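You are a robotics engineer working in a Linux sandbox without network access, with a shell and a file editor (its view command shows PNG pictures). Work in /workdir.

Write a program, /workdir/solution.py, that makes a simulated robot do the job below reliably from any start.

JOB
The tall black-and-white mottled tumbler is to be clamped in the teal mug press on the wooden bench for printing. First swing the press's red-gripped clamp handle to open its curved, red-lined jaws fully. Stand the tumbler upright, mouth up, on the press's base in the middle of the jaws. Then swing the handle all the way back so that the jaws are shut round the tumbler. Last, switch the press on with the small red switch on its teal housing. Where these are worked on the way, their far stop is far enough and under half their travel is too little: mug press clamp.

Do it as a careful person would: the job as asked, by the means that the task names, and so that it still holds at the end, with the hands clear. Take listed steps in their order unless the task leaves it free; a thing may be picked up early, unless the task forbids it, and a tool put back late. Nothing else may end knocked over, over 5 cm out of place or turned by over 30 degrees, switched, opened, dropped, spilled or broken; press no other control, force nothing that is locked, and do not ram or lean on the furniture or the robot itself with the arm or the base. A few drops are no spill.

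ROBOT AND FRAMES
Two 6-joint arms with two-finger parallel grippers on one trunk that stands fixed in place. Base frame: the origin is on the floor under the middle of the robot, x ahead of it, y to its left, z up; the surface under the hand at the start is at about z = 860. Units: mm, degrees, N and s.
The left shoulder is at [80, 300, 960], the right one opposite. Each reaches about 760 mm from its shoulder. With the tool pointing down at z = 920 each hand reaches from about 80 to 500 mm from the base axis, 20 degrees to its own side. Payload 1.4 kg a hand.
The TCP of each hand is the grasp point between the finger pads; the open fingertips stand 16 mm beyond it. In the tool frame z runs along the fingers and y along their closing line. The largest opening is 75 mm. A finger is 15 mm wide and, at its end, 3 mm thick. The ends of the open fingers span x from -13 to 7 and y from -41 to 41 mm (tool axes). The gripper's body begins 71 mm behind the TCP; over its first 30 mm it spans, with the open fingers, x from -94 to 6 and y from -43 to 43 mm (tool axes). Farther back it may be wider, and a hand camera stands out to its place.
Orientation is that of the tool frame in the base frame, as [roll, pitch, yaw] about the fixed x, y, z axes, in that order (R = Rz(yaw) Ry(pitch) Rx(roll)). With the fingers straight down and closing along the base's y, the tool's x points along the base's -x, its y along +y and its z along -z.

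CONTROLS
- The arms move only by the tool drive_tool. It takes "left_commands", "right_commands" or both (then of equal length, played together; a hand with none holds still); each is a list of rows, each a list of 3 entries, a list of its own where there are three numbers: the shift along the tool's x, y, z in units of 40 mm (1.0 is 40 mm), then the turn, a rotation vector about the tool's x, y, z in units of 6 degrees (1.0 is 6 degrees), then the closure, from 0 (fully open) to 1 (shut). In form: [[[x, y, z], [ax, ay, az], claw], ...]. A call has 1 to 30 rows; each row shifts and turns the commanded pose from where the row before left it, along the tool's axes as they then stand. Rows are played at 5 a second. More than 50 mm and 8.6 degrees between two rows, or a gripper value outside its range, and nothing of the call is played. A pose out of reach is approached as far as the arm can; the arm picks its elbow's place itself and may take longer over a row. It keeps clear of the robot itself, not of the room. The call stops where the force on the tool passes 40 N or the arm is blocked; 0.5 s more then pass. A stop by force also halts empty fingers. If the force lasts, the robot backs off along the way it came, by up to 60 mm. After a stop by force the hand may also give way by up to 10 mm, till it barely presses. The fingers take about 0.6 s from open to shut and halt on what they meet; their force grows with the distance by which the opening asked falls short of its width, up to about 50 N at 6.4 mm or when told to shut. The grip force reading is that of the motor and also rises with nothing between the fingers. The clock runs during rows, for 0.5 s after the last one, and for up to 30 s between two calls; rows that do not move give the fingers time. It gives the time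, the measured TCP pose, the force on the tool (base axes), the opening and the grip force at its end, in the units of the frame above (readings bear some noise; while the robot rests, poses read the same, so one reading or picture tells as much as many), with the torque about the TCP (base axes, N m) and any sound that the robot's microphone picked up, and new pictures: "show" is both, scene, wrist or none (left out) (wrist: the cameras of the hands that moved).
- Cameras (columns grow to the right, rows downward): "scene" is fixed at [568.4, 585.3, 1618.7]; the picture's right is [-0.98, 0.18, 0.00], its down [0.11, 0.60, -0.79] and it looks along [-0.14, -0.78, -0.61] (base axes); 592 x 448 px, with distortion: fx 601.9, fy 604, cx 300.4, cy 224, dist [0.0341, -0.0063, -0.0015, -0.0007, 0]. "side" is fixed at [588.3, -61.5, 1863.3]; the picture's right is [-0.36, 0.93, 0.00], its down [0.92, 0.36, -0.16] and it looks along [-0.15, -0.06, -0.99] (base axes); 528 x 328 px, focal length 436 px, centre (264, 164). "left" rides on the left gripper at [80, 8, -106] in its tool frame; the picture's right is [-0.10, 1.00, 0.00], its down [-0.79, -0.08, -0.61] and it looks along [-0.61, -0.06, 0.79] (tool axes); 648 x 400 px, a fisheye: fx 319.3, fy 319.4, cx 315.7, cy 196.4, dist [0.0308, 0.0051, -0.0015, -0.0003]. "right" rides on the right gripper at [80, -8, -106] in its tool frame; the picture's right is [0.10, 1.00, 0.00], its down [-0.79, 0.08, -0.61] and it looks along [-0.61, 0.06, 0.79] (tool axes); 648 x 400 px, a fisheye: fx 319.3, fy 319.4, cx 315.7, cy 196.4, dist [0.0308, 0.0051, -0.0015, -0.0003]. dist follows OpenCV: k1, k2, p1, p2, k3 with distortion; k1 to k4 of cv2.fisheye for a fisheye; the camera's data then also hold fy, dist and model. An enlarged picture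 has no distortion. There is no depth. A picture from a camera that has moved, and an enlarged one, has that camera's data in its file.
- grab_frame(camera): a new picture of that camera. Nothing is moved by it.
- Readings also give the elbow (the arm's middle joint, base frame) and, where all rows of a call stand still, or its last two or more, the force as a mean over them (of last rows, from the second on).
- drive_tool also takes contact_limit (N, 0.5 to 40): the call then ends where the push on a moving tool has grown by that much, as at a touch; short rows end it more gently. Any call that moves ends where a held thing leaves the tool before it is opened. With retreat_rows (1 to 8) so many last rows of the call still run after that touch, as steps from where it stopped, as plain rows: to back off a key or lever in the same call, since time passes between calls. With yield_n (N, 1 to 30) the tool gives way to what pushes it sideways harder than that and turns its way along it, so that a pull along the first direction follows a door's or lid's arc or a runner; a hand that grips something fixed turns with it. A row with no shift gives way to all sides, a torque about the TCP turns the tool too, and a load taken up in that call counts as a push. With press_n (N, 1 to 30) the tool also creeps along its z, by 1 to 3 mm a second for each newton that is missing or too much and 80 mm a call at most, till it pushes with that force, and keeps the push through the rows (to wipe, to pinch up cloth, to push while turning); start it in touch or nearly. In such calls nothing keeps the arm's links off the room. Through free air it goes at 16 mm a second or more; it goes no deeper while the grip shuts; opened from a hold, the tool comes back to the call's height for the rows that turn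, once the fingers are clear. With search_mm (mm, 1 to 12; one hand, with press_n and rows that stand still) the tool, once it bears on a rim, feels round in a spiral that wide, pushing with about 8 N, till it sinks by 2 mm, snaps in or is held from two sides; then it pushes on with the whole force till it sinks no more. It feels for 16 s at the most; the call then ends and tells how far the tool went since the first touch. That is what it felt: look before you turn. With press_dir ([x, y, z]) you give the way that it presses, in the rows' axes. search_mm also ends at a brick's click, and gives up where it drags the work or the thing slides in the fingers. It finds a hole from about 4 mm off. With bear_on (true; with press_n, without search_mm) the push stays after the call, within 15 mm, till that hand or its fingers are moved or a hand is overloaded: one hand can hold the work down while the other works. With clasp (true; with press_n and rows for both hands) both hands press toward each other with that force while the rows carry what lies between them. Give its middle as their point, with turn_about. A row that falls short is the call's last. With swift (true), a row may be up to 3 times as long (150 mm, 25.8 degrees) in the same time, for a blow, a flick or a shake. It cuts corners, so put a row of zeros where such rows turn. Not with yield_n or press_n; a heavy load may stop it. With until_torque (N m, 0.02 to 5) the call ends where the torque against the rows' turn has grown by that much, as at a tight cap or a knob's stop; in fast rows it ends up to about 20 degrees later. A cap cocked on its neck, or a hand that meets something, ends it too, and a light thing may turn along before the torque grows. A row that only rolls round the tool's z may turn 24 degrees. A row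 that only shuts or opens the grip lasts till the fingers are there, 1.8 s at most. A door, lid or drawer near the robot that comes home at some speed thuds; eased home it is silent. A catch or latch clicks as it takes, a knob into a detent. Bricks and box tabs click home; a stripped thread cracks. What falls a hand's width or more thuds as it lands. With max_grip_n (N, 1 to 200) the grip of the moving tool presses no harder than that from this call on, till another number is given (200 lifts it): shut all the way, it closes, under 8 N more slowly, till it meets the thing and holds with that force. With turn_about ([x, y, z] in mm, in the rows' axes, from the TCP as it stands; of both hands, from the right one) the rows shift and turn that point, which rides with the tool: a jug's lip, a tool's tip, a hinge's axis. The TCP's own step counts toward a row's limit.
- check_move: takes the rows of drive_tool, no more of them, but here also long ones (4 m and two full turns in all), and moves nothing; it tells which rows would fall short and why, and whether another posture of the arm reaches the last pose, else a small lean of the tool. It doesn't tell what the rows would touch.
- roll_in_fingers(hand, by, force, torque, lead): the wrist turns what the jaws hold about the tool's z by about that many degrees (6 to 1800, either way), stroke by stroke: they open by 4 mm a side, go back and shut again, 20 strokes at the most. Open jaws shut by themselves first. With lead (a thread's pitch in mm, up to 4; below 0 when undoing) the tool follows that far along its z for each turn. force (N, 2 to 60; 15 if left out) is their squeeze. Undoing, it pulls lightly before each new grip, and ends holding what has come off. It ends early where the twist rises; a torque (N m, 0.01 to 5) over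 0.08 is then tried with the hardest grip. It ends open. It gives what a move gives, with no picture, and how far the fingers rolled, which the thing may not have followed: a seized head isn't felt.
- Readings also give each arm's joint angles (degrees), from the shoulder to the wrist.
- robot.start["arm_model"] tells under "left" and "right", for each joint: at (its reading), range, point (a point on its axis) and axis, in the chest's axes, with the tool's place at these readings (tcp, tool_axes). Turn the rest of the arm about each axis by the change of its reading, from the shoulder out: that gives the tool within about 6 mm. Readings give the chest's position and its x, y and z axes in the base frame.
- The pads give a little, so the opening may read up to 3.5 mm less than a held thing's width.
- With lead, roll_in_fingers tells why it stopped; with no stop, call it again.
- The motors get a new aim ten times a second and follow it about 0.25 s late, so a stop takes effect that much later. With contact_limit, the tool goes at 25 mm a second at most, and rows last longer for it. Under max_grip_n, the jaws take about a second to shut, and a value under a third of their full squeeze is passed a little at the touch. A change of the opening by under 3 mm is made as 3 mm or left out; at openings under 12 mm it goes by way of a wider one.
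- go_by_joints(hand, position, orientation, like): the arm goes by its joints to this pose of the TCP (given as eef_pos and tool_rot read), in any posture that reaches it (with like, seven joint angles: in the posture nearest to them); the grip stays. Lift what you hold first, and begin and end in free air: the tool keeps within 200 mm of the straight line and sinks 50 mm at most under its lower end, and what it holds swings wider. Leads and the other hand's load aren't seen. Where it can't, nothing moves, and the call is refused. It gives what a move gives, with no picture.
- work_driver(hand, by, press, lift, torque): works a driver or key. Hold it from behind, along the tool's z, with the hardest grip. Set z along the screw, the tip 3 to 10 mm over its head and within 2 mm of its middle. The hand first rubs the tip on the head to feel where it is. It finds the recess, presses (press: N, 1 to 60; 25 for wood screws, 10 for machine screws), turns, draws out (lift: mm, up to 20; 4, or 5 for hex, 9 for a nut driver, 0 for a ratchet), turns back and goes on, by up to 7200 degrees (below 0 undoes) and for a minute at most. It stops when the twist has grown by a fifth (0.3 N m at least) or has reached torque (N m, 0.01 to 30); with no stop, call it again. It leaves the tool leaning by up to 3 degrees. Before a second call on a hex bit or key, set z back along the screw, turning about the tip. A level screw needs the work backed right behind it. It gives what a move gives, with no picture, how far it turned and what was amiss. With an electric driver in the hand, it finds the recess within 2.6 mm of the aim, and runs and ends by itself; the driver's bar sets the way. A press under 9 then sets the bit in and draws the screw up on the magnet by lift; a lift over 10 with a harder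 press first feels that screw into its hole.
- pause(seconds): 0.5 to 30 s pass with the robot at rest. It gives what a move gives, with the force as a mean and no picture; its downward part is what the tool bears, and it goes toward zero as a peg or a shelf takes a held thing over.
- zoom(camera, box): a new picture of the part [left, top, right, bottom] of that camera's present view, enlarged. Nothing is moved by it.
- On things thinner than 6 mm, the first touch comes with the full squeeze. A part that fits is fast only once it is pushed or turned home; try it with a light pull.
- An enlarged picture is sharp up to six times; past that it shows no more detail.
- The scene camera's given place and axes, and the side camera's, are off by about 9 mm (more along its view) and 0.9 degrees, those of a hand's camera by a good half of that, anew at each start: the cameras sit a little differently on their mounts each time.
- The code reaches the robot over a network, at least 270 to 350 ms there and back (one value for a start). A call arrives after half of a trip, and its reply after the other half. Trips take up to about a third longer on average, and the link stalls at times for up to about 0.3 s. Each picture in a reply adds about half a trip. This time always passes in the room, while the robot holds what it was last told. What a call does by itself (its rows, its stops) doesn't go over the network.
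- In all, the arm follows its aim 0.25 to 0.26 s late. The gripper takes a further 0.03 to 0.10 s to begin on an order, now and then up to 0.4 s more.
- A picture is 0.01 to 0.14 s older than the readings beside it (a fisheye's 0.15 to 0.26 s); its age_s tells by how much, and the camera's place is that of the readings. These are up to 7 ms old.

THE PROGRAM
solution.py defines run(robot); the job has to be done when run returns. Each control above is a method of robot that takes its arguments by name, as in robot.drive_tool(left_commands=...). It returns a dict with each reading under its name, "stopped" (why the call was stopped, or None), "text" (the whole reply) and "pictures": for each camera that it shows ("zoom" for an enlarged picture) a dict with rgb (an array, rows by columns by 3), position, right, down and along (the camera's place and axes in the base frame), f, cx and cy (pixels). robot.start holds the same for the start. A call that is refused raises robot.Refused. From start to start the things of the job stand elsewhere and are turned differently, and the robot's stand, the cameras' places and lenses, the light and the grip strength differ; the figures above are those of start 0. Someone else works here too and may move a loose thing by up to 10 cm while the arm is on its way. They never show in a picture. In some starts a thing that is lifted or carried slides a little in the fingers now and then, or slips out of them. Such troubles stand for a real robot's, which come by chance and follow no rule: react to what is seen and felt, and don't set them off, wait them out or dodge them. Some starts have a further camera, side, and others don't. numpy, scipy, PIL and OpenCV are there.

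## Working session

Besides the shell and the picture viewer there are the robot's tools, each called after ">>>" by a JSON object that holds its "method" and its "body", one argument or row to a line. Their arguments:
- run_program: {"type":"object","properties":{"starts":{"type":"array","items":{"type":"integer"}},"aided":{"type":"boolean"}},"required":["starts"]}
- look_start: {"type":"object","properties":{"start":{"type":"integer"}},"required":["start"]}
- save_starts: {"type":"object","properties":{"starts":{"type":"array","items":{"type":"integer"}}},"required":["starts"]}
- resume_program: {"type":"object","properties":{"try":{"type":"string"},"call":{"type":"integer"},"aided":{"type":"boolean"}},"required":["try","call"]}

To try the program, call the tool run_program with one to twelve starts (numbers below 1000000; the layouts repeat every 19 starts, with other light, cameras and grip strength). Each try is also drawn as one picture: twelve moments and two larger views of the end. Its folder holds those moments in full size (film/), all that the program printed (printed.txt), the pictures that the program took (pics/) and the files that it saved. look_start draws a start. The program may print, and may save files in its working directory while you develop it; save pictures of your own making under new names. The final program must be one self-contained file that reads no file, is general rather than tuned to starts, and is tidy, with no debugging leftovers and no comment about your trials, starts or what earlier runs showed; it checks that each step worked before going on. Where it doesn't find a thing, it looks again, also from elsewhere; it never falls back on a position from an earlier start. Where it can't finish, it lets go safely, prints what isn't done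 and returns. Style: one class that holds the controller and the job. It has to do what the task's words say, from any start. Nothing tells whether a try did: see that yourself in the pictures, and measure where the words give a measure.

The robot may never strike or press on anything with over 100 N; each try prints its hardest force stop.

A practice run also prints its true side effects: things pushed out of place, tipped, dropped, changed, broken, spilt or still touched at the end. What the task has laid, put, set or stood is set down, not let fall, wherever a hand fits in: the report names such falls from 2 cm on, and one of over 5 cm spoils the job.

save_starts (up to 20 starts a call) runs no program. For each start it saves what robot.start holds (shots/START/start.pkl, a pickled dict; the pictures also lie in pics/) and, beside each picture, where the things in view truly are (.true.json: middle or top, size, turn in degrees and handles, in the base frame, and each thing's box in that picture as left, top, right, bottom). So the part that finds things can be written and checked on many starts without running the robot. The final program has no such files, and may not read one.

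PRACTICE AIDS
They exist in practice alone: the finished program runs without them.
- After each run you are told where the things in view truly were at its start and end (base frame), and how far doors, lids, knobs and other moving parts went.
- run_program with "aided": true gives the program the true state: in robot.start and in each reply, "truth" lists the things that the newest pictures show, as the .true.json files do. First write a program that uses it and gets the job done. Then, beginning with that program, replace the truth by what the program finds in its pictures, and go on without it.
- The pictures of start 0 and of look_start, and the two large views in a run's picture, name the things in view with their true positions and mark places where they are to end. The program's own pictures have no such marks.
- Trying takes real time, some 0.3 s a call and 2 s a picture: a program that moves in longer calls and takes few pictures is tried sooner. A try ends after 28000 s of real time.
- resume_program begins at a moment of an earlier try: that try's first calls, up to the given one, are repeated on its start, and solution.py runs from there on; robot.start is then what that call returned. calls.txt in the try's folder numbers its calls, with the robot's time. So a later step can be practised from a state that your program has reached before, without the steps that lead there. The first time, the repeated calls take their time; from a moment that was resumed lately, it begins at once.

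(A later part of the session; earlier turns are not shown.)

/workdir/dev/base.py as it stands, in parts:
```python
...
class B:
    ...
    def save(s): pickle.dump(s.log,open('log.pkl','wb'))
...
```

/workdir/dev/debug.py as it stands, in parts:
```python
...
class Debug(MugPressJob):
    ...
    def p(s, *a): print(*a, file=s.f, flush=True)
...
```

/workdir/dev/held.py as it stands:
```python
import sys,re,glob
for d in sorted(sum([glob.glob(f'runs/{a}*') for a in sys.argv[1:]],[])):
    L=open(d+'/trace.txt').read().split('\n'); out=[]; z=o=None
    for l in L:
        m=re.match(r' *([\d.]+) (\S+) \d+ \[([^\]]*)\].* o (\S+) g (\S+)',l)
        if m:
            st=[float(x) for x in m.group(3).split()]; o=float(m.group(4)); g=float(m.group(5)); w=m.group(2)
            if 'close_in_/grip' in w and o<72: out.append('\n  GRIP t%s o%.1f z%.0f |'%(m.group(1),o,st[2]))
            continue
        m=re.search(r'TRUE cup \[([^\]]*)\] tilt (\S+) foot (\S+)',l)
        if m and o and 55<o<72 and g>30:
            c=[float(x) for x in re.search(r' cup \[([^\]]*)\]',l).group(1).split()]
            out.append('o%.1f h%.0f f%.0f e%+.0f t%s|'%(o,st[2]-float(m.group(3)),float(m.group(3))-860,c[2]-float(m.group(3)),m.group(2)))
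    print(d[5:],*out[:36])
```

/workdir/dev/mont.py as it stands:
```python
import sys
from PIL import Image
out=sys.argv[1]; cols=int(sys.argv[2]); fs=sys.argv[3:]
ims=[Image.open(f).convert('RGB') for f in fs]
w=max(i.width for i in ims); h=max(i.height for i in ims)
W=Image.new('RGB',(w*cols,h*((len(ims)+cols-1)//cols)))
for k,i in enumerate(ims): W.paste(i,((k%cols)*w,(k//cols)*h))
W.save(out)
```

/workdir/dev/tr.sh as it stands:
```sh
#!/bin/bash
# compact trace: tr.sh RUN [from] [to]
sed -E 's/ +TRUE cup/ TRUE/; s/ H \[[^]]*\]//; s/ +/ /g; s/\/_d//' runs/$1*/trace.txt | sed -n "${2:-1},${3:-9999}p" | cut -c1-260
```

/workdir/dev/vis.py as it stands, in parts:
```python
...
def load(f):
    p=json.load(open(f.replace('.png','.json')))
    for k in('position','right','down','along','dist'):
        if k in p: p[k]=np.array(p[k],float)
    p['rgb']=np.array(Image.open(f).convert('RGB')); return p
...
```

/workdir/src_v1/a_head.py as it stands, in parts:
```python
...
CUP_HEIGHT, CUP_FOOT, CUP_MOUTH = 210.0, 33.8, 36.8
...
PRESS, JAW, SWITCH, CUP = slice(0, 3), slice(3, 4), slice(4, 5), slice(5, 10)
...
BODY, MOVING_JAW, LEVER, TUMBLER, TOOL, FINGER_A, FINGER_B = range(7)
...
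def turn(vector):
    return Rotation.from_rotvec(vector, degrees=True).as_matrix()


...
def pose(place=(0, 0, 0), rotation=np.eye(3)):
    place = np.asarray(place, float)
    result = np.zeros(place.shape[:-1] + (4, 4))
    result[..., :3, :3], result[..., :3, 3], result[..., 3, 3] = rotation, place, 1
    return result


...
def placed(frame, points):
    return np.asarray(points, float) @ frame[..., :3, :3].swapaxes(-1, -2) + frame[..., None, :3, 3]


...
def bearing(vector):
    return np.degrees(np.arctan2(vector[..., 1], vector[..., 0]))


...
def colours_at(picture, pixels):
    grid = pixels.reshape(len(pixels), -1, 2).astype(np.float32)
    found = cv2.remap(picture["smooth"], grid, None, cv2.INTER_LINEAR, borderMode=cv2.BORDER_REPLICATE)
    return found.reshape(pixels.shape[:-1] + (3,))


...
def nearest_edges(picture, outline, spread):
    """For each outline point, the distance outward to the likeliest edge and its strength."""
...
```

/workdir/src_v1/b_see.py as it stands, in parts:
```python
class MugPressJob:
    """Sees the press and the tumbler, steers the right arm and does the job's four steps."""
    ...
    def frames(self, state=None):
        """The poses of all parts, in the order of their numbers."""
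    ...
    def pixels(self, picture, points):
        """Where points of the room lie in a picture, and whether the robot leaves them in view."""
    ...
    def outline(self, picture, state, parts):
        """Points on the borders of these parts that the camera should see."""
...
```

>>> {"method": "run_program", "body": {
  "starts": [22,27,28,31],
  "aided": true
}}

```text
start 22: the program ran to its end; ended at 227 s after 113 calls; force stops 0; side effects: spotted tumbler tipped; picture: runs/015_start22/film.png
truly, at the start (base frame, mm): mug press clamp middle [613.0, -125.0, 928.0], turned to 0.0 degrees (shut 0.0, open 40.0); tall tumbler middle [408.0, -142.0, 965.0], turned 105.0 degrees; mug press cuff top [640.0, -160.0, 882.0], turned -90.0 degrees; mug press power switch middle [560.0, -288.0, 912.0], turned to -0.0 degrees (shut 0.0, open 44.0); jar candle middle [497.0, 412.0, 900.0], turned -12.0 degrees; craft paint bottle middle [585.0, 370.0, 907.0], turned -160.0 degrees; badge blank middle [440.0, 100.0, 864.0], turned 90.0 degrees; craft bench column 3 top drawer middle [542.0, 275.0, 706.0], slid to 0.0 (shut 0.0, open 410.0); badge blank middle [515.0, 100.0, 864.0], turned 90.0 degrees; craft bench column 4 top drawer middle [547.0, -171.0, 727.0], slid to 0.0 (shut 0.0, open 410.0); badge press middle [635.0, 230.0, 922.0], turned -90.0 degrees; mug press middle [660.0, -200.0, 935.0], turned -90.0 degrees; badge blank middle [590.0, 100.0, 864.0], turned 90.0 degrees; twine spool middle [667.0, 389.0, 890.0], turned -154.0 degrees; tag engraver start button middle [564.0, 550.0, 913.0], slid to -0.0 (shut 0.0, open 3.0); badge press lever middle [691.0, 230.0, 1084.0], turned to -0.0 degrees (shut 0.0, open 65.0)
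truly, at the end (base frame, mm): mug press clamp middle [660.0, -85.0, 928.0], turned to 40.0 degrees (shut 0.0, open 40.0); tall tumbler middle [641.0, -134.0, 966.0], turned 110.0 degrees; mug press cuff top [640.0, -160.0, 882.0], turned -90.0 degrees; mug press power switch middle [560.0, -287.0, 912.0], turned to -0.0 degrees (shut 0.0, open 44.0); jar candle middle [497.0, 412.0, 900.0], turned -12.0 degrees; mug press middle [660.0, -200.0, 935.0], turned -90.0 degrees; craft paint bottle middle [585.0, 370.0, 907.0], turned -160.0 degrees; badge blank middle [440.0, 100.0, 864.0], turned 90.0 degrees; craft bench column 3 top drawer middle [542.0, 275.0, 706.0], slid to 0.0 (shut 0.0, open 410.0); badge blank middle [515.0, 100.0, 864.0], turned 90.0 degrees; badge press middle [635.0, 230.0, 922.0], turned -90.0 degrees; badge blank middle [590.0, 100.0, 864.0], turned 90.0 degrees; twine spool middle [667.0, 389.0, 890.0], turned -154.0 degrees; tag engraver start button middle [564.0, 550.0, 913.0], slid to -0.0 (shut 0.0, open 3.0); craft bench column 4 top drawer middle [547.0, -171.0, 727.0], slid to 0.0 (shut 0.0, open 410.0); sequin pot middle [748.0, 76.0, 880.0], turned -177.0 degrees
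truly, parts that move: mug press clamp turns from 0 (shut) to 40 (open) degrees: 0 at the start, 0 to 40 on the way, 40 at the end; mug press power switch turns from 0 (shut) to 44 (open) degrees: -0 at the start, -0 to -0 on the way, -0 at the end; craft bench column 3 top drawer slides from 0 (shut) to 410 (open) mm: 0 at the start, 0 to 0 on the way, 0 at the end; craft bench column 4 top drawer slides from 0 (shut) to 410 (open) mm: 0 at the start, 0 to 0 on the way, 0 at the end; tag engraver start button slides from 0 (shut) to 3 (open) mm: -0 at the start, -0 to -0 on the way, -0 at the end; badge press lever turns from 0 (shut) to 65 (open) degrees: -0 at the start, -0 to -0 on the way, -0 at the end
Stopped: enough. Not done: stand the tumbler in the jaws; shut the jaws; switch the press on; take the hand clear.
t 224.4 pics 112

start 27: the program ran to its end; ended at 196 s after 78 calls; force stops 0; side effects: none; picture: runs/015_start27/film.png
truly, at the start (base frame, mm): mug press clamp middle [613.0, -125.0, 928.0], turned to 0.0 degrees (shut 0.0, open 40.0); tall tumbler middle [479.0, -192.0, 965.0], turned 36.0 degrees; mug press cuff top [640.0, -160.0, 882.0], turned -90.0 degrees; mug press power switch middle [560.0, -288.0, 912.0], turned to -0.0 degrees (shut 0.0, open 44.0); jar candle middle [497.0, 412.0, 900.0], turned -12.0 degrees; craft paint bottle middle [585.0, 370.0, 907.0], turned -160.0 degrees; badge blank middle [440.0, 100.0, 864.0], turned 90.0 degrees; craft bench column 3 top drawer middle [542.0, 275.0, 706.0], slid to 0.0 (shut 0.0, open 410.0); badge blank middle [515.0, 100.0, 864.0], turned 90.0 degrees; craft bench column 4 top drawer middle [547.0, -171.0, 727.0], slid to 0.0 (shut 0.0, open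 410.0); badge press middle [635.0, 230.0, 922.0], turned -90.0 degrees; mug press middle [660.0, -200.0, 935.0], turned -90.0 degrees; badge blank middle [590.0, 100.0, 864.0], turned 90.0 degrees; twine spool middle [667.0, 389.0, 890.0], turned -154.0 degrees; tag engraver start button middle [564.0, 550.0, 913.0], slid to -0.0 (shut 0.0, open 3.0); badge press lever middle [691.0, 230.0, 1084.0], turned to -0.0 degrees (shut 0.0, open 65.0)
truly, at the end (base frame, mm): mug press clamp middle [660.0, -85.0, 928.0], turned to 40.0 degrees (shut 0.0, open 40.0); tall tumbler middle [644.0, -163.0, 987.0], turned 36.0 degrees; mug press cuff top [640.0, -160.0, 882.0], turned -90.0 degrees; mug press power switch middle [560.0, -287.0, 912.0], turned to -0.0 degrees (shut 0.0, open 44.0); jar candle middle [497.0, 412.0, 900.0], turned -12.0 degrees; mug press middle [660.0, -200.0, 935.0], turned -90.0 degrees; craft paint bottle middle [585.0, 370.0, 907.0], turned -160.0 degrees; badge blank middle [440.0, 100.0, 864.0], turned 90.0 degrees; craft bench column 3 top drawer middle [542.0, 275.0, 706.0], slid to 0.0 (shut 0.0, open 410.0); badge blank middle [515.0, 100.0, 864.0], turned 90.0 degrees; craft bench column 4 top drawer middle [547.0, -171.0, 727.0], slid to 0.0 (shut 0.0, open 410.0); badge press middle [635.0, 230.0, 922.0], turned -90.0 degrees; badge blank middle [590.0, 100.0, 864.0], turned 90.0 degrees; twine spool middle [667.0, 389.0, 890.0], turned -154.0 degrees; tag engraver start button middle [564.0, 550.0, 913.0], slid to -0.0 (shut 0.0, open 3.0); sequin pot middle [748.0, 76.0, 880.0], turned -177.0 degrees
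truly, parts that move: mug press clamp turns from 0 (shut) to 40 (open) degrees: 0 at the start, 0 to 40 on the way, 40 at the end; mug press power switch turns from 0 (shut) to 44 (open) degrees: -0 at the start, -0 to -0 on the way, -0 at the end; craft bench column 3 top drawer slides from 0 (shut) to 410 (open) mm: 0 at the start, 0 to 0 on the way, 0 at the end; craft bench column 4 top drawer slides from 0 (shut) to 410 (open) mm: 0 at the start, 0 to 0 on the way, 0 at the end; tag engraver start button slides from 0 (shut) to 3 (open) mm: -0 at the start, -0 to -0 on the way, -0 at the end; badge press lever turns from 0 (shut) to 65 (open) degrees: -0 at the start, -0 to -0 on the way, -0 at the end; craft bench column 3 second drawer slides from 0 (shut) to 410 (open) mm: 0 at the start, 0 to 0 on the way, 0 at the end
Stopped: enough. Not done: stand the tumbler in the jaws; shut the jaws; switch the press on; take the hand clear.
t 195.7 pics 73

start 28: the program ran to its end; ended at 197 s after 74 calls; force stops 0; side effects: none; picture: runs/015_start28/film.png
truly, at the start (base frame, mm): mug press clamp middle [663.0, -125.0, 928.0], turned to 0.0 degrees (shut 0.0, open 40.0); tall tumbler middle [440.0, -239.0, 965.0], turned 79.0 degrees; mug press cuff top [690.0, -160.0, 882.0], turned -90.0 degrees; mug press power switch middle [610.0, -288.0, 912.0], turned to -0.0 degrees (shut 0.0, open 44.0); jar candle middle [547.0, 412.0, 900.0], turned -12.0 degrees; mug press middle [710.0, -200.0, 935.0], turned -90.0 degrees; badge blank middle [490.0, 100.0, 864.0], turned 90.0 degrees; craft bench column 4 top drawer middle [597.0, -171.0, 727.0], slid to 0.0 (shut 0.0, open 410.0); craft paint bottle middle [635.0, 370.0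, 907.0], turned -160.0 degrees; badge blank middle [565.0, 100.0, 864.0], turned 90.0 degrees; craft bench column 3 top drawer middle [592.0, 275.0, 706.0], slid to 0.0 (shut 0.0, open 410.0); badge press middle [685.0, 230.0, 922.0], turned -90.0 degrees; badge blank middle [640.0, 100.0, 864.0], turned 90.0 degrees; tag engraver start button middle [614.0, 550.0, 913.0], slid to -0.0 (shut 0.0, open 3.0); twine spool middle [717.0, 389.0, 890.0], turned -154.0 degrees; craft bench column 4 second drawer middle [597.0, -171.0, 580.0], slid to 0.0 (shut 0.0, open 410.0)
truly, at the end (base frame, mm): mug press clamp middle [710.0, -85.0, 928.0], turned to 39.9 degrees (shut 0.0, open 40.0); tall tumbler middle [692.0, -167.0, 987.0], turned 80.0 degrees; mug press cuff top [690.0, -160.0, 882.0], turned -90.0 degrees; mug press power switch middle [610.0, -287.0, 912.0], turned to -0.0 degrees (shut 0.0, open 44.0); mug press middle [710.0, -200.0, 935.0], turned -90.0 degrees; jar candle middle [547.0, 412.0, 900.0], turned -12.0 degrees; badge blank middle [490.0, 100.0, 864.0], turned 90.0 degrees; craft paint bottle middle [635.0, 370.0, 907.0], turned -160.0 degrees; badge blank middle [565.0, 100.0, 864.0], turned 90.0 degrees; craft bench column 3 top drawer middle [592.0, 275.0, 706.0], slid to 0.0 (shut 0.0, open 410.0); craft bench column 4 top drawer middle [597.0, -171.0, 727.0], slid to 0.0 (shut 0.0, open 410.0); badge press middle [685.0, 230.0, 922.0], turned -90.0 degrees; badge blank middle [640.0, 100.0, 864.0], turned 90.0 degrees; tag engraver start button middle [614.0, 550.0, 913.0], slid to -0.0 (shut 0.0, open 3.0); twine spool middle [717.0, 389.0, 890.0], turned -154.0 degrees; sequin pot middle [798.0, 76.0, 880.0], turned -177.0 degrees
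truly, parts that move: mug press clamp turns from 0 (shut) to 40 (open) degrees: 0 at the start, 0 to 40 on the way, 39.9 at the end; mug press power switch turns from 0 (shut) to 44 (open) degrees: -0 at the start, -0 to -0 on the way, -0 at the end; craft bench column 4 top drawer slides from 0 (shut) to 410 (open) mm: 0 at the start, 0 to 0 on the way, 0 at the end; craft bench column 3 top drawer slides from 0 (shut) to 410 (open) mm: 0 at the start, 0 to 0 on the way, 0 at the end; tag engraver start button slides from 0 (shut) to 3 (open) mm: -0 at the start, -0 to -0 on the way, -0 at the end; craft bench column 4 second drawer slides from 0 (shut) to 410 (open) mm: 0 at the start, 0 to 0 on the way, 0 at the end; badge press lever turns from 0 (shut) to 65 (open) degrees: -0 at the start, -0 to -0 on the way, -0 at the end
Stopped: enough. Not done: stand the tumbler in the jaws; shut the jaws; switch the press on; take the hand clear.
t 196.3 pics 71

start 31: the program ran to its end; ended at 211 s after 96 calls; force stops 0; side effects: spotted tumbler tipped; picture: runs/015_start31/film.png
truly, at the start (base frame, mm): mug press clamp middle [613.0, -125.0, 928.0], turned to 0.0 degrees (shut 0.0, open 40.0); tall tumbler middle [393.0, -64.0, 965.0], turned 149.0 degrees; mug press cuff top [640.0, -160.0, 882.0], turned -90.0 degrees; mug press power switch middle [560.0, -288.0, 912.0], turned to -0.0 degrees (shut 0.0, open 44.0); jar candle middle [497.0, 412.0, 900.0], turned -12.0 degrees; craft paint bottle middle [585.0, 370.0, 907.0], turned -160.0 degrees; badge blank middle [440.0, 100.0, 864.0], turned 90.0 degrees; badge blank middle [515.0, 100.0, 864.0], turned 90.0 degrees; craft bench column 3 top drawer middle [542.0,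 275.0, 706.0], slid to 0.0 (shut 0.0, open 410.0); craft bench column 4 top drawer middle [547.0, -171.0, 727.0], slid to 0.0 (shut 0.0, open 410.0); badge press middle [635.0, 230.0, 922.0], turned -90.0 degrees; mug press middle [660.0, -200.0, 935.0], turned -90.0 degrees; badge blank middle [590.0, 100.0, 864.0], turned 90.0 degrees; twine spool middle [667.0, 389.0, 890.0], turned -154.0 degrees; tag engraver start button middle [564.0, 550.0, 913.0], slid to -0.0 (shut 0.0, open 3.0); badge press lever middle [691.0, 230.0, 1084.0], turned to -0.0 degrees (shut 0.0, open 65.0)
truly, at the end (base frame, mm): mug press clamp middle [660.0, -85.0, 928.0], turned to 40.0 degrees (shut 0.0, open 40.0); tall tumbler middle [639.0, -142.0, 963.0], turned 114.0 degrees; mug press cuff top [640.0, -160.0, 882.0], turned -90.0 degrees; mug press power switch middle [560.0, -287.0, 912.0], turned to -0.0 degrees (shut 0.0, open 44.0); mug press middle [660.0, -200.0, 935.0], turned -90.0 degrees; jar candle middle [497.0, 412.0, 900.0], turned -12.0 degrees; craft paint bottle middle [585.0, 370.0, 907.0], turned -160.0 degrees; badge blank middle [440.0, 100.0, 864.0], turned 90.0 degrees; badge blank middle [515.0, 100.0, 864.0], turned 90.0 degrees; craft bench column 3 top drawer middle [542.0, 275.0, 706.0], slid to 0.0 (shut 0.0, open 410.0); craft bench column 4 top drawer middle [547.0, -171.0, 727.0], slid to 0.0 (shut 0.0, open 410.0); badge press middle [635.0, 230.0, 922.0], turned -90.0 degrees; badge blank middle [590.0, 100.0, 864.0], turned 90.0 degrees; twine spool middle [667.0, 389.0, 890.0], turned -154.0 degrees; tag engraver start button middle [564.0, 550.0, 913.0], slid to -0.0 (shut 0.0, open 3.0); mug press cord middle [872.0, -344.0, 891.0]
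truly, parts that move: mug press clamp turns from 0 (shut) to 40 (open) degrees: 0 at the start, 0 to 40 on the way, 40 at the end; mug press power switch turns from 0 (shut) to 44 (open) degrees: -0 at the start, -0 to -0 on the way, -0 at the end; craft bench column 3 top drawer slides from 0 (shut) to 410 (open) mm: 0 at the start, 0 to 0 on the way, 0 at the end; craft bench column 4 top drawer slides from 0 (shut) to 410 (open) mm: 0 at the start, 0 to 0 on the way, 0 at the end; tag engraver start button slides from 0 (shut) to 3 (open) mm: -0 at the start, -0 to -0 on the way, -0 at the end; badge press lever turns from 0 (shut) to 65 (open) degrees: -0 at the start, -0 to -0 on the way, -0 at the end
Stopped: enough. Not done: stand the tumbler in the jaws; shut the jaws; switch the press on; take the hand clear.
t 208.2 pics 94
```

```bash
cd /workdir && python dev/held.py 015; ls -la runs/015*/holds.pkl; cat dev/off1.py
```

```text
015_start22 
  GRIP t31.4 o69.8 z974 | o69.8 h116 f20 e+1 t1| o69.8 h115 f17 e+2 t2| o69.8 h119 f11 e+3 t2| 
  GRIP t156.8 o69.6 z973 | o69.6 h114 f16 e+0 t0| o69.6 h134 f0 e+20 t2| o69.1 h159 f0 e+40 t2| o69.1 h163 f-3 e+26 t9| o69.1 h164 f-3 e+27 t11| o66.0 h155 f4 e+7 t31| o66.0 h157 f11 e+8 t30| o66.0 h154 f10 e+5 t32| o66.0 h158 f38 e+10 t26| o66.0 h159 f27 e+10 t28| o66.0 h157 f27 e+8 t28|
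015_start27 
  GRIP t35.2 o64.9 z972 | o64.9 h115 f19 e+2 t1| o64.9 h113 f18 e+1 t1| o64.9 h116 f14 e+3 t2| o64.9 h118 f15 e+5 t2| 
  GRIP t164.0 o64.9 z976 | o64.9 h118 f19 e+1 t0| o64.9 h119 f14 e-1 t2| o64.9 h115 f38 e-2 t1| o64.9 h117 f40 e-0 t1| o64.9 h117 f39 e+0 t1| o64.9 h116 f37 e-0 t0|
015_start28 
  GRIP t30.9 o65.5 z975 | o65.5 h116 f18 e+1 t1| o65.1 h118 f17 e+5 t2| o65.1 h119 f12 e+5 t2| 
  GRIP t154.3 o64.8 z973 | o65.8 h139 f0 e+17 t1| o65.8 h138 f0 e+18 t2| o65.8 h138 f0 e+15 t1| o65.8 h138 f19 e+8 t1| o65.8 h138 f25 e+6 t1| o65.8 h137 f29 e+5 t1| o65.8 h137 f31 e+5 t1|
015_start31 
  GRIP t29.8 o65.1 z975 | o65.1 h117 f20 e+1 t0| o65.1 h116 f19 e+1 t1| o65.1 h117 f15 e+1 t0| 
  GRIP t147.5 o65.1 z975 | o65.1 h117 f18 e+1 t1| o65.9 h144 f-1 e+31 t2| o65.9 h144 f-1 e+33 t3| o65.9 h143 f0 e+34 t2| o65.9 h135 f-2 e+26 t40| o65.9 h135 f4 e+25 t40| o65.9 h133 f14 e+26 t42| o65.9 h133 f13 e+30 t41| o65.9 h133 f9 e+33 t42| o65.9 h132 f9 e+36 t42|
-rw-r--r-- 1 agent agent 35891759 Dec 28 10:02 runs/015_start22/holds.pkl
-rw-r--r-- 1 agent agent 20643273 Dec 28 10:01 runs/015_start27/holds.pkl
-rw-r--r-- 1 agent agent 21955886 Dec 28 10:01 runs/015_start28/holds.pkl
-rw-r--r-- 1 agent agent 28531720 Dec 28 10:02 runs/015_start31/holds.pkl
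import sys,pickle,json,time,types
exec(open('src/a_head.py').read()+open('src/b_see.py').read())
from PIL import Image
np.set_printoptions(precision=1,suppress=True,linewidth=200)
for s in range(19):
    st=pickle.load(open(f'shots/{s}/start.pkl','rb')); T={}
    for c in('scene','side','right','left'):
        for t in json.load(open(f'shots/{s}/pics/000_{c}.true.json'))['things']: T[t['name']]=t
    line='%2d'%s
    for cams in(('side','scene'),('scene',)):
        t0=time.time(); j=MugPressJob(types.SimpleNamespace(start=st)); P=j.unpack(st); f=j.match(P[-1],'fingers'); fx=[p for p in P if p['name'] in cams]
        a=j.search_press(fx); b=j.search_cup(fx)
        cu=T['mug press cuff']['top'] if 'mug press cuff' in T else [690,-160]
        line+=' | P %d %s %s C %d %.2f %s %s'%(a,j.state[PRESS]-[cu[0],cu[1],0],[round(float(p.get('press',[0])[0]),2) for p in fx],b,j.last_score,j.state[CUP][:2]-T['tall tumbler']['centre'][:2]-(j.state[PRESS][:2]-cu[:2]),[round(float(p.get('cup',[0])[0]),2) for p in fx])
    print(line,'F %.2f %.1fs'%(P[-1]['fingers'][0],time.time()-t0))
```

```bash
cd /workdir && n=$(grep -n 'stand_cup/pick_cup/close_in_/grip' runs/015_start22/trace.txt | head -1 | cut -d: -f1); dev/tr.sh 015_start22 $((n)) $((n+17)) | sed -E 's/lead \[[^]]*\]//; s/ P \[[^]]*\]//; s/ press .*//; s/^ [0-9]+(sc|ri|si).* cup /   cup /'; cat > dev/off4.py <<'E'
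import sys,pickle,time,types,glob
exec(open('src/a_head.py').read()+open('src/b_see.py').read())
from PIL import Image
np.set_printoptions(precision=1,suppress=True,linewidth=200)
def job(d):
    j=MugPressJob(types.SimpleNamespace(start=d['readings'])); j.state,j.covariance,j.held,j.known=d['state'].copy(),d['cov'].copy(),d['held'],set(d['known'])
    P=[dict(p,smooth=cv2.GaussianBlur(np.asarray(p['rgb'],np.float32),(0,0),0.7)) for p in d['pics']]
    return j,P
def unwrap(j,p,cup):
    H=np.arange(208,0,-2.); A=np.radians(np.arange(120,241,3.))
    r=CUP_FOOT+(CUP_MOUTH-CUP_FOOT)*H[:,None]/210
    pts=np.stack(np.broadcast_arrays(r*np.cos(A),r*np.sin(A),H[:,None]),-1)
    px,seen=j.pixels(p,placed(cup,pts.reshape(-1,3)))
    return (colours_at(p,px)*seen[:,None]).reshape(len(H),len(A),3)
if __name__=='__main__':
    rows=[]
    for run in sorted(glob.glob('runs/015*')):
        D=pickle.load(open(run+'/holds.pkl','rb')); row=[]
        i0=max(i for i,d in enumerate(D) if d['held'] is None and D[i-1]['held'] is not None and 'close_in' in d['where'] and i>0)
        for d in D[i0:i0+15]:
            j,P=job(d); F=j.frames()
            if d['held'] is None: cup=pose(F[TUMBLER][:3,3],turn([0,0,bearing(F[TOOL][:3,2])])); rel=np.linalg.inv(F[TOOL])@cup
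            else: cup=F[TOOL]@rel
            row.append(np.pad(unwrap(j,P[-1],cup),((0,2),(0,2),(0,0))))
        rows.append(np.hstack(row+[row[0]*0]*(15-len(row))))
    im=Image.fromarray(np.clip(np.vstack(rows)*1.2,0,255).astype(np.uint8)); im.resize((int(im.width*2.4),int(im.height*2.4))).save('/tmp/m.png')
E
python dev/off4.py
```

```text
sed: -e expression #1, char 5: invalid usage of line address 0
```

View /tmp/m.png

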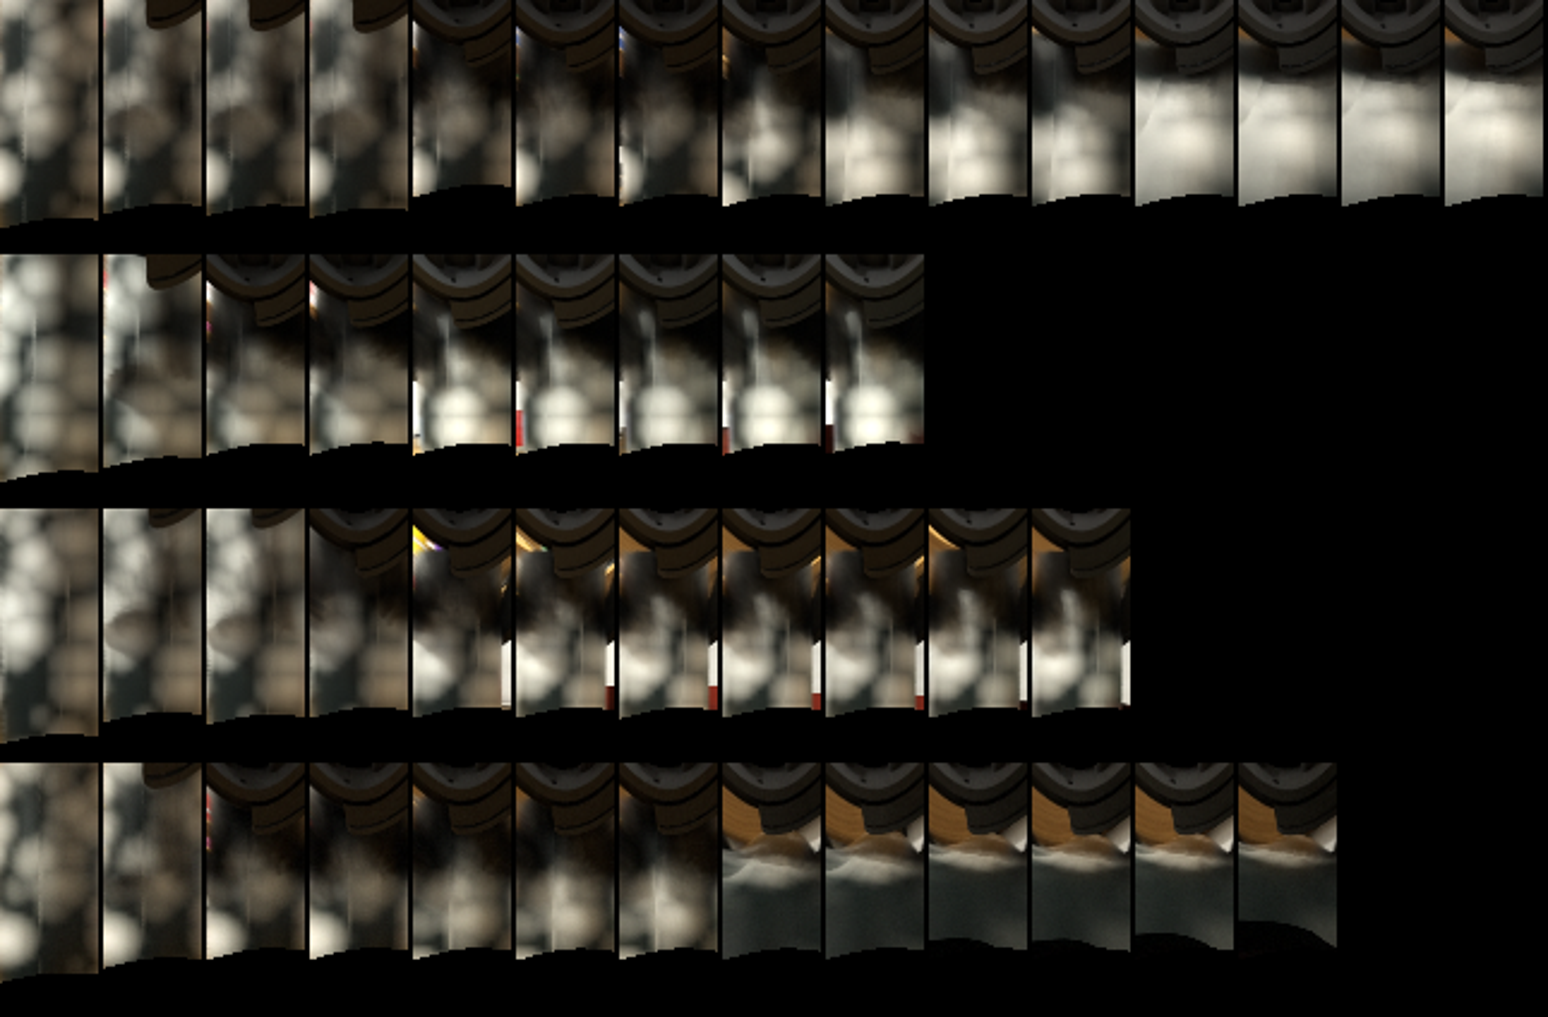

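```bash
cd /workdir && cat > dev/off5.py <<'E'
exec(open('dev/off4.py').read().split("if __name__")[0])
S=np.arange(-12,66,3.)
def strip(j,p,cup,lim):
    H=np.arange(4,208,3.); A=np.radians(np.arange(135,226,6.))
    pts=np.stack(np.broadcast_arrays(35.3*np.cos(A),35.3*np.sin(A),H[:,None]),-1).reshape(-1,3)
    px,seen=j.pixels(p,placed(cup,pts)); seen&=px[:,1]<p['cy']+lim
    v=np.log(colours_at(p,px).mean(-1)+8).reshape(len(H),-1).astype(np.float32); m=seen.reshape(v.shape).astype(np.float32)
    return v,m
def hp(v,m,s):
    k=lambda a:cv2.GaussianBlur(a,(1,0),sigmaX=0.01,sigmaY=s,borderType=cv2.BORDER_CONSTANT)
    return (v-k(v*m)/(k(m)+1e-6))*m
def ncc(a,ma,b,mb):
    m=ma*mb; a,b=hp(a,m,4),hp(b,m,4)
    a-=0.7*a.sum(1,keepdims=True)/(m.sum(1,keepdims=True)+1e-6)*m; b-=0.7*b.sum(1,keepdims=True)/(m.sum(1,keepdims=True)+1e-6)*m
    return (a*b).sum()/np.sqrt((a*a).sum()*(b*b).sum()+1e-9)
def two(c):
    c=np.array(c); pk=[i for i in range(len(c)) if c[i]>=c[max(i-1,0)] and c[i]>=c[min(i+1,len(c)-1)]]; pk.sort(key=lambda i:-c[i])
    return ' '.join('%3d:%.2f'%(S[i],c[i]) for i in pk[:2]).ljust(18)
for run in sorted(glob.glob('runs/015*')):
    D=pickle.load(open(run+'/holds.pkl','rb')); print(run); ref=None
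    for n,d in enumerate(D):
        j,P=job(d); F=j.frames()
        if d['held'] is None:
            cup=pose(F[TUMBLER][:3,3],turn([0,0,bearing(F[TOOL][:3,2])])); rel=np.linalg.inv(F[TOOL])@cup; h0=F[TOOL][2,3]-860
            if np.linalg.norm(F[TOOL][:2,3]-cup[:2,3])>70: ref=strip(j,P[-1],cup,110)
            st0=None; continue
        T=d['truth']
        if T['tilt']>15: continue
        cur=[ncc(*ref,*strip(j,P[-1],F[TOOL]@rel@pose((0,0,-s)),45)) for s in S]
        line='t%.0f true %3d tilt %2d | ncc %s'%(d['t'],F[TOOL][2,3]-T['foot_top_z'][0]-h0,T['tilt'],two(cur))
        j.held=rel; j.state[CUP]=0
        for p in P[:-1]:
            sc=[]
            for s in S:
                x=j.state.copy(); x[7]=-s; o=j.outline(p,x,(TUMBLER,)); off,stg=nearest_edges(p,o,3); sc.append((stg*np.exp(-(off/2)**2)-0.1).sum()/50)
            line+=' | %s %s'%(p['name'],two(sc))
        print(line)
E
python dev/off5.py
```

```text
runs/015_start22
t33 true   0 tilt  1 | ncc   9:0.20  -9:0.14  | side  15:0.38  21:0.36  | scene   0:0.14  -6:0.13 
t38 true   1 tilt  2 | ncc  12:0.23 -12:0.11  | scene  -3:0.14 -12:0.10 
t43 true   3 tilt  2 | ncc   9:0.23  -6:0.09  | scene   0:0.24  51:0.19 
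t158 true   0 tilt  0 | ncc   0:0.83  63:0.29  | side  -3:0.56  -9:0.54  | scene  -3:0.82  63:0.37 
t168 true  17 tilt  2 | ncc  21:0.80  45:0.03  | scene  12:0.44   0:0.40 
t171 true  44 tilt  2 | ncc  42:0.67   0:-0.19 | side  51:0.12  57:0.11  | scene  45:-0.07  57:-0.09
t176 true  48 tilt  9 | ncc  39:0.64  -3:-0.18 | side  51:0.11  63:0.08  | scene  48:-0.08  54:-0.08
t181 true  49 tilt 11 | ncc  39:0.62  -3:-0.19 | side  63:0.07  48:0.07  | scene  51:-0.08  57:-0.08
runs/015_start27
t37 true   1 tilt  1 | ncc   3:0.78  63:0.10  | scene   0:0.62  18:0.44 
t39 true   1 tilt  1 | ncc   3:0.79  63:0.08  | scene   0:0.63  27:0.45 
t45 true   2 tilt  2 | ncc   3:0.75  63:0.05  | scene  -3:0.69  24:0.46 
t50 true   4 tilt  2 | ncc   3:0.77  63:0.15  | scene  -3:0.66  15:0.51 
t166 true   1 tilt  0 | ncc   0:0.74  63:0.25  | scene   0:0.63  12:0.54 
t172 true   0 tilt  2 | ncc   3:0.79  63:0.14  | scene   0:0.75  18:0.54 
t175 true  -1 tilt  1 | ncc   3:0.79  63:0.14  | scene  -3:0.83  15:0.59 
t180 true   0 tilt  1 | ncc   0:0.74  63:0.18  | scene   0:0.88  24:0.69 
t182 true   0 tilt  1 | ncc   0:0.76  63:0.17  | scene   0:0.85  21:0.67 
t184 true   0 tilt  0 | ncc   0:0.64  63:0.18  | scene   0:0.83  24:0.65 
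runs/015_start28
t32 true   0 tilt  1 | ncc   0:0.90  42:0.04  | scene   3:0.48  27:0.30 
t38 true   3 tilt  2 | ncc   0:0.79  45:0.11  | scene   9:0.48   3:0.46 
t43 true   4 tilt  2 | ncc   0:0.75  42:0.11  | scene  15:0.56  48:0.55 
t157 true  26 tilt  1 | ncc  24:0.81  63:0.11  | side  15:0.33  21:0.32  | scene  48:0.50  39:0.49 
t165 true  26 tilt  2 | ncc  24:0.82  63:0.10  | scene  54:0.63  42:0.61 
t170 true  25 tilt  1 | ncc  27:0.85  63:0.12  | scene  33:0.49  45:0.45 
t173 true  25 tilt  1 | ncc  24:0.85  63:0.12  | scene  30:0.47  63:0.42 
t175 true  24 tilt  1 | ncc  24:0.85  63:0.13  | scene  30:0.45  60:0.36 
t180 true  23 tilt  1 | ncc  24:0.87  60:0.11  | scene  30:0.18  57:0.10 
t182 true  23 tilt  1 | ncc  24:0.84  60:0.12  | scene  30:0.17  21:0.13 
runs/015_start31
t32 true   0 tilt  0 | ncc   0:0.89  63:0.41  | scene   3:0.61  12:0.57 
t34 true   0 tilt  1 | ncc   0:0.89  63:0.39  | scene   0:0.57  12:0.53 
t39 true   1 tilt  0 | ncc   0:0.88  63:0.35  | scene   0:0.40  12:0.35 
t149 true   1 tilt  1 | ncc   0:0.87  63:0.26  | scene   3:0.42 -12:0.38 
t155 true  29 tilt  2 | ncc  27:0.67  48:0.21  | scene  30:0.78  39:0.64 
t160 true  29 tilt  3 | ncc  27:0.71  48:0.14  | scene  30:0.65  -9:0.47 
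t162 true  28 tilt  2 | ncc  27:0.69  48:0.21  | scene  27:0.49  15:0.38 
```

```bash
cd /workdir && dev/tr.sh 015_start22 1 24 | sed -E 's/lead \[[^]]*\]//; s/ P \[[^]]*\]//; s/ press .*//' | cut -c1-210; sed -i 's/i0=max(i for.*/i0=0/' dev/off4.py; python dev/off4.py
```

```text
 1si[p:+0.86/358 c:+0.68/116] 2sc[p:+0.84/248 c:+0.61/114] 3ri[f:+0.99/82] 4si[] 5sc[] 6ri[] cup [ 418.8 -150.3 860. ] [-0. -0.] inhand [-20.8 151.1 -88.8] TRUE [408.0, -142.0] tilt 0 foot 860.0
 5.4 open_clam/park_cup/pick_cup/grip 0 [ 398.6 -301.1 885.2 -0.1 89.5]  F [ 0.2 -0.3 0.1] o 74.9 g 0.1 
 route 15 gap 38 38 39 top 980 [ 326.6 -188.8 975. 22.6 15. ]
 8.9 open_clam/park_cup/pick_cup/travel 6 [ 358.4 -292.2 957.3 5.1 61.6]  F [ 1.7 -1.1 1. ] o 74.9 g 0.1 
 7sc[p:+0.89/245 c:+0.63/116] 8ri[f:+0.98/82 p:+0.78/63 c:+0.73/55] cup [ 415.1 -144.9 860. ] [-0. -0.] inhand [-70.8 145.3 10.3] TRUE [408.0, -142.0] tilt 0 foot 860.0
 route 10 gap 45 39 39 top 975 [ 323.5 -184.9 975. 23.6 15. ]
 13.5 open_clam/park_cup/pick_cup/travel 6 [ 334.8 -238.6 965.1 16.3 34.6]  F [ 2.8 -1.1 2.2] o 74.9 g 0.1 
 9sc[p:+0.90/242 c:+0.66/116] 10ri[f:-0.59/82 p:+0.76/242 c:+0.78/65] cup [ 413.8 -143.6 860. ] [-0. -0.] inhand [-70.3 71.4 73.6] TRUE [408.0, -142.0] tilt 0 foot 860.0
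 route 6 gap 44 39 39 top 975 [ 322.4 -184. 975. 23.8 15. ]
 18.0 open_clam/park_cup/pick_cup/travel 6 [ 322.7 -184.2 977.5 23.7 14. ]  F [ 0.8 -1.4 2.5] o 74.9 g 0.1 
 11sc[p:+0.88/241 c:+0.64/116] 12ri[f:+0.98/82 p:+0.83/226 c:+0.90/70] cup [ 412.7 -143.1 860. ] [-0. -0.] inhand [-23.6 3.9 94.6] TRUE [408.0, -142.0] tilt 0 foot 860.0
 20.5 m/park_cup/pick_cup/close_in_/servo 1 [ 331.2 -178. 974.9 24.4 15. ]  F [-2.5 -1.3 -2.4] o 74.9 g 0.1 
 13ri[f:+0.95/82 p:+0.75/239 c:+0.91/65] cup [ 412.8 -143.2 860. ] [-0. -0.] inhand [-23.6 -2.1 85.2] TRUE [408.0, -142.0] tilt 0 foot 860.0
 23.2 m/park_cup/pick_cup/close_in_/servo 5 [ 377. -161.7 976.1 23.5 14.7]  F [-3.6 -1.1 -0.8] o 74.9 g 0.1 
 14ri[p:+0.77/208 c:+0.94/51] cup [ 412.8 -143.3 860. ] [-0. -0.] inhand [-10.5 2.4 38.3] TRUE [408.0, -142.0] tilt 0 foot 860.0
 25.1 m/park_cup/pick_cup/close_in_/servo 1 [ 376. -157.3 977.1 24.1 15.1]  F [ 1.6 0. -3.4] o 74.9 g 0.0 
 15ri[p:+0.77/196 c:+0.88/50] cup [ 412.7 -142.9 860. ] [-0. -0.] inhand [-8.7 -1.4 38.3] TRUE [408.0, -142.0] tilt 0 foot 860.0
 27.5 m/park_cup/pick_cup/close_in_/servo 4 [ 411.2 -142.5 974.3 24.1 15. ]  F [-4.1 -0.9 0.2] o 74.9 g 0.1 
 16ri[p:+0.77/206 c:?0.00/0] cup [ 412.7 -142.9 860. ] [-0. -0.] inhand [-1.5 -1.5 0.5] TRUE [415.0, -139.0] tilt 0 foot 860.0
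 29.0 m/park_cup/pick_cup/close_in_/relax 1 [ 411.1 -141.9 973.6 24.4 15.1]  F [-1.5 -0.2 -1.1] o 74.9 g 0.0 
 31.4 am/park_cup/pick_cup/close_in_/grip 0 [ 411.1 -142. 973.5 24.2 15.1]  F [-0.2 0.4 0.3] o 69.8 g 56.0 
 33.0 open_clam/park_cup/carry/servo 2 [ 412.5 -140.4 995.6 24.3 13.9]  F [ 2. -0. -4.9] o 69.8 g 55.9 
 17sc[p:+0.90/241 c:-0.42/80] 18ri[p:+0.80/181 c:+0.76/25] 19si[p:+0.88/373 c:+0.80/49] 20sc[p:+0.90/241 c:+0.80/82] 21ri[p:+0.78/189 c:+0.68/25] cup [ 417.9 -138.7 880.7] [0.1 0.3] inhand [-2.3 -0.4 4.8] TRUE 
 37.5 open_clam/park_cup/carry/servo 1 [ 407.9 -141.7 992.3 24.5 13.6]  F [ 2.7 2.1 -0.5] o 69.8 g 55.7 
```

View /tmp/m.png

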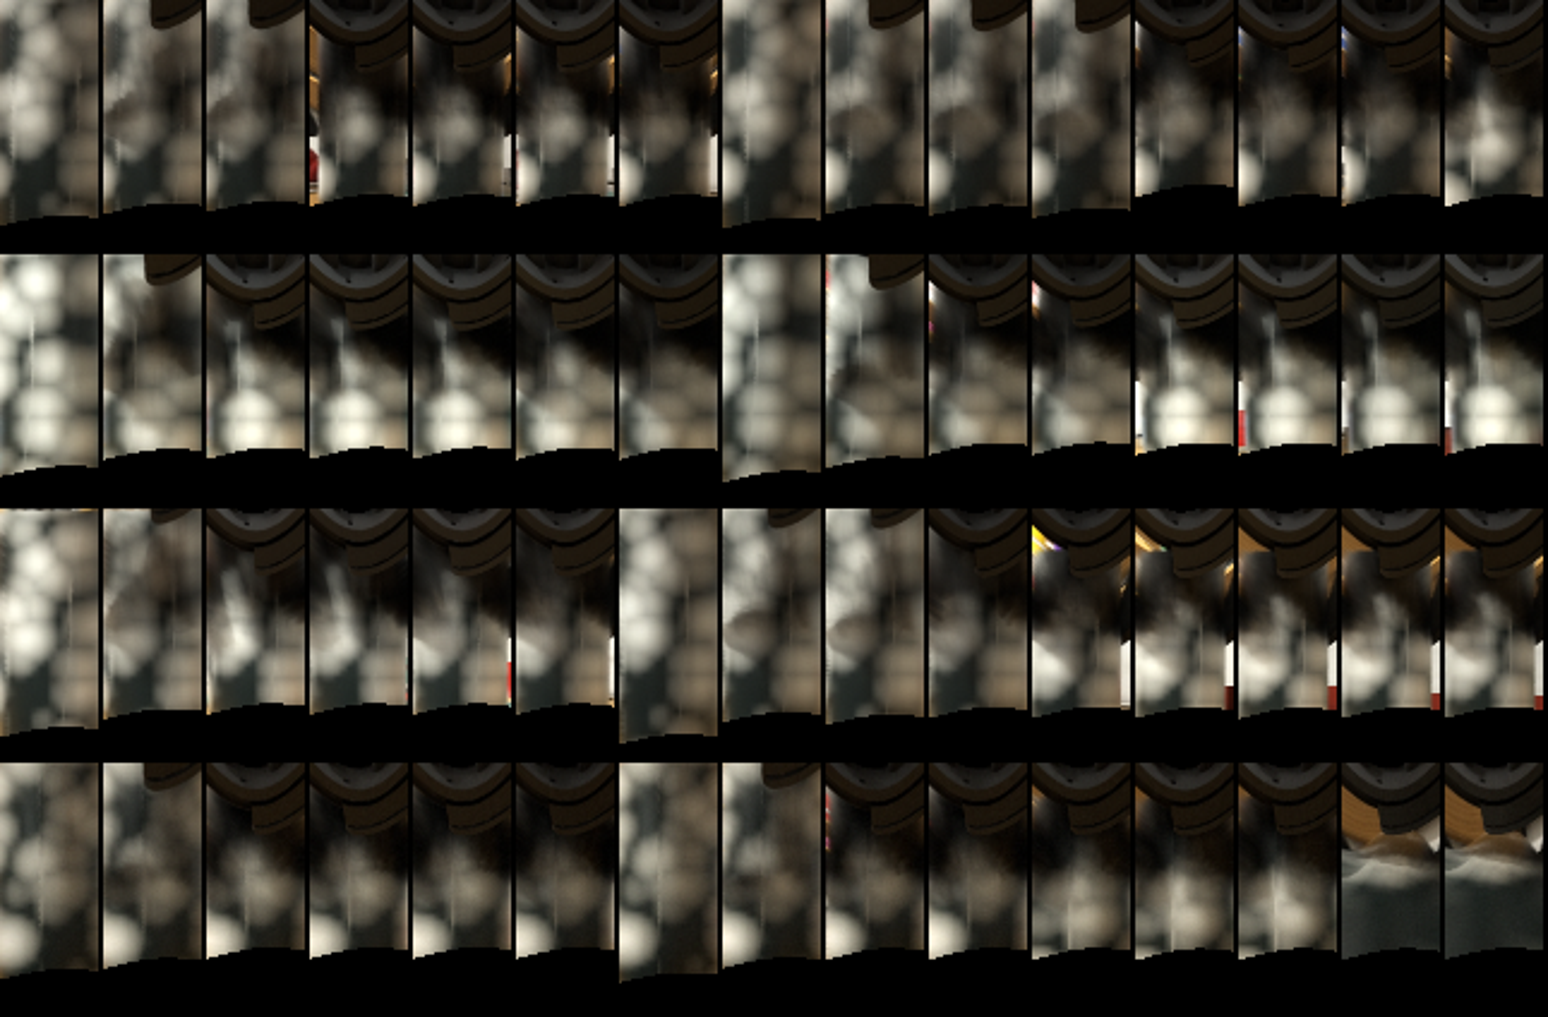

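```bash
cd /workdir && for d in runs/014_start{19,20,22,23,24,25,26,27,28,29,31,32} runs/015*; do echo -n "${d:5} "; grep -B4 -A1 'free_catc/leave_han/_d' $d/trace.txt | grep -v -- '^--' | sed -E 's/lead \[[^]]*\]//; s/.* jaw ([^ ]*) sw.*/J\1/; s/^ *[0-9.]+ [^ ]* [0-9]+ \[ *([-0-9.]+) +([-0-9.]+) +([-0-9.]+) +([-0-9.]+) +([-0-9.]+) *\].* g ([^ ]*).*/(\1,\2,\3 y\4)/' | tr '\n' ' '; echo; done; cd runs/014_start23; python ../../dev/mont.py /tmp/m.png 2 v038_right.png v040_right.png v050_right.png v049_scene.png
```

```text
014_start19 J18.2 (660.6,-22.3,949.2 y42.4) (661.3,-23.1,950.3 y42.4) (661.2,-23.1,950.3 y42.5) (587.8,-88.7,984.5 y42.1) J24.4 
014_start20 J12.4 (607.5,-24.4,945.6 y42.3) (607.9,-24.4,946.1 y42.3) (607.9,-24.5,946.1 y42.2) (535.4,-87.5,985.4 y42.2) J23.7 
014_start22 J14.7 (616.7,-21.,946.6 y41.9) (616.6,-20.3,947.3 y42.) (616.7,-20.3,947.3 y42.) (543.9,-84.5,986. y41.6) J25.5 
014_start23 J21.0 (658.1,-24.4,941.1 y44.) (657.5,-24.1,941.8 y44.5) (655.2,-20.6,939.4 y45.7) (588.,-92.6,978.5 y47.) J0.0 J14.8 (658.5,-30.4,941.2 y41.9) (658.6,-30.2,941.6 y42.) (656.4,-27.,940.6 y43.5) (583.7,-103.2,979.6 y43.9) J0.1 J13.0 (658.2,-31.1,941.3 y42.) (658.1,-30.8,942. y42.5) (657.2,-29.4,941.8 y43.2) (578.9,-91.6,982.4 y45.6) J16.1 
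014_start24 J18.0 (604.6,-21.2,950.6 y42.8) (605.1,-21.,950.9 y42.9) (604.,-21.9,949.3 y42.9) (534.1,-87.,987.8 y42.7) J23.8 
014_start25 J13.0 (610.9,-27.1,947.5 y41.4) (612.2,-28.,947.9 y41.3) (611.9,-27.8,947.1 y41.3) (540.5,-90.3,986.3 y40.9) J23.8 
014_start26 J17.2 (618.1,-25.7,945.8 y42.1) (618.,-24.8,945.8 y42.2) (618.,-24.9,945.8 y42.2) (543.8,-90.4,978.7 y42.6) J24.9 
014_start27 J14.7 (607.4,-18.3,955.3 y43.) (607.4,-18.6,955.4 y43.1) (607.4,-18.9,955.2 y43.1) (537.2,-82.9,994.8 y43.) J25.1 
014_start28 J10.9 (668.2,-26.4,940.7 y42.4) (669.4,-27.7,940.9 y42.1) (668.4,-27.2,939.7 y42.2) (598.7,-91.8,981.5 y42.) J23.3 
014_start29 J12.8 (612.1,-23.7,950.3 y42.5) (612.9,-24.6,951. y42.6) (612.9,-24.6,951. y42.6) (541.1,-90.2,986.7 y42.4) J23.6 
014_start31 J16.4 (614.4,-25.5,948.7 y42.5) (614.7,-25.5,948.6 y42.6) (614.7,-25.6,948.6 y42.5) (543.3,-89.7,986.5 y42.3) J23.9 
014_start32 J18.0 (664.2,-24.5,942.5 y41.9) (664.6,-25.2,943. y41.9) (664.7,-25.3,943. y41.9) (593.5,-88.8,981.8 y41.5) J23.5 
015_start22 J10.7 (613.9,-24.2,950.4 y41.9) (614.8,-24.2,951. y41.8) (615.4,-24.1,952.4 y41.8) (543.8,-88.2,987.3 y41.6) J24.5 
015_start27 J14.5 (608.4,-20.2,954.9 y42.4) (607.5,-18.8,954.4 y42.8) (607.7,-18.6,954.6 y42.6) (535.9,-86.2,995.8 y41.9) J25.6 
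015_start28 (639.6,-35.9,946.9 y56.9) J12.7 (644.,-39.8,946.4 y55.2) (643.3,-37.3,946.4 y55.9) (584.8,-115.8,978.3 y55.6) J13.2 
015_start31 J16.7 (616.1,-27.5,948.1 y42.) (616.4,-27.4,947.6 y41.9) (615.9,-27.8,947. y41.9) (543.,-91.8,982.5 y41.9) J24.1 
```

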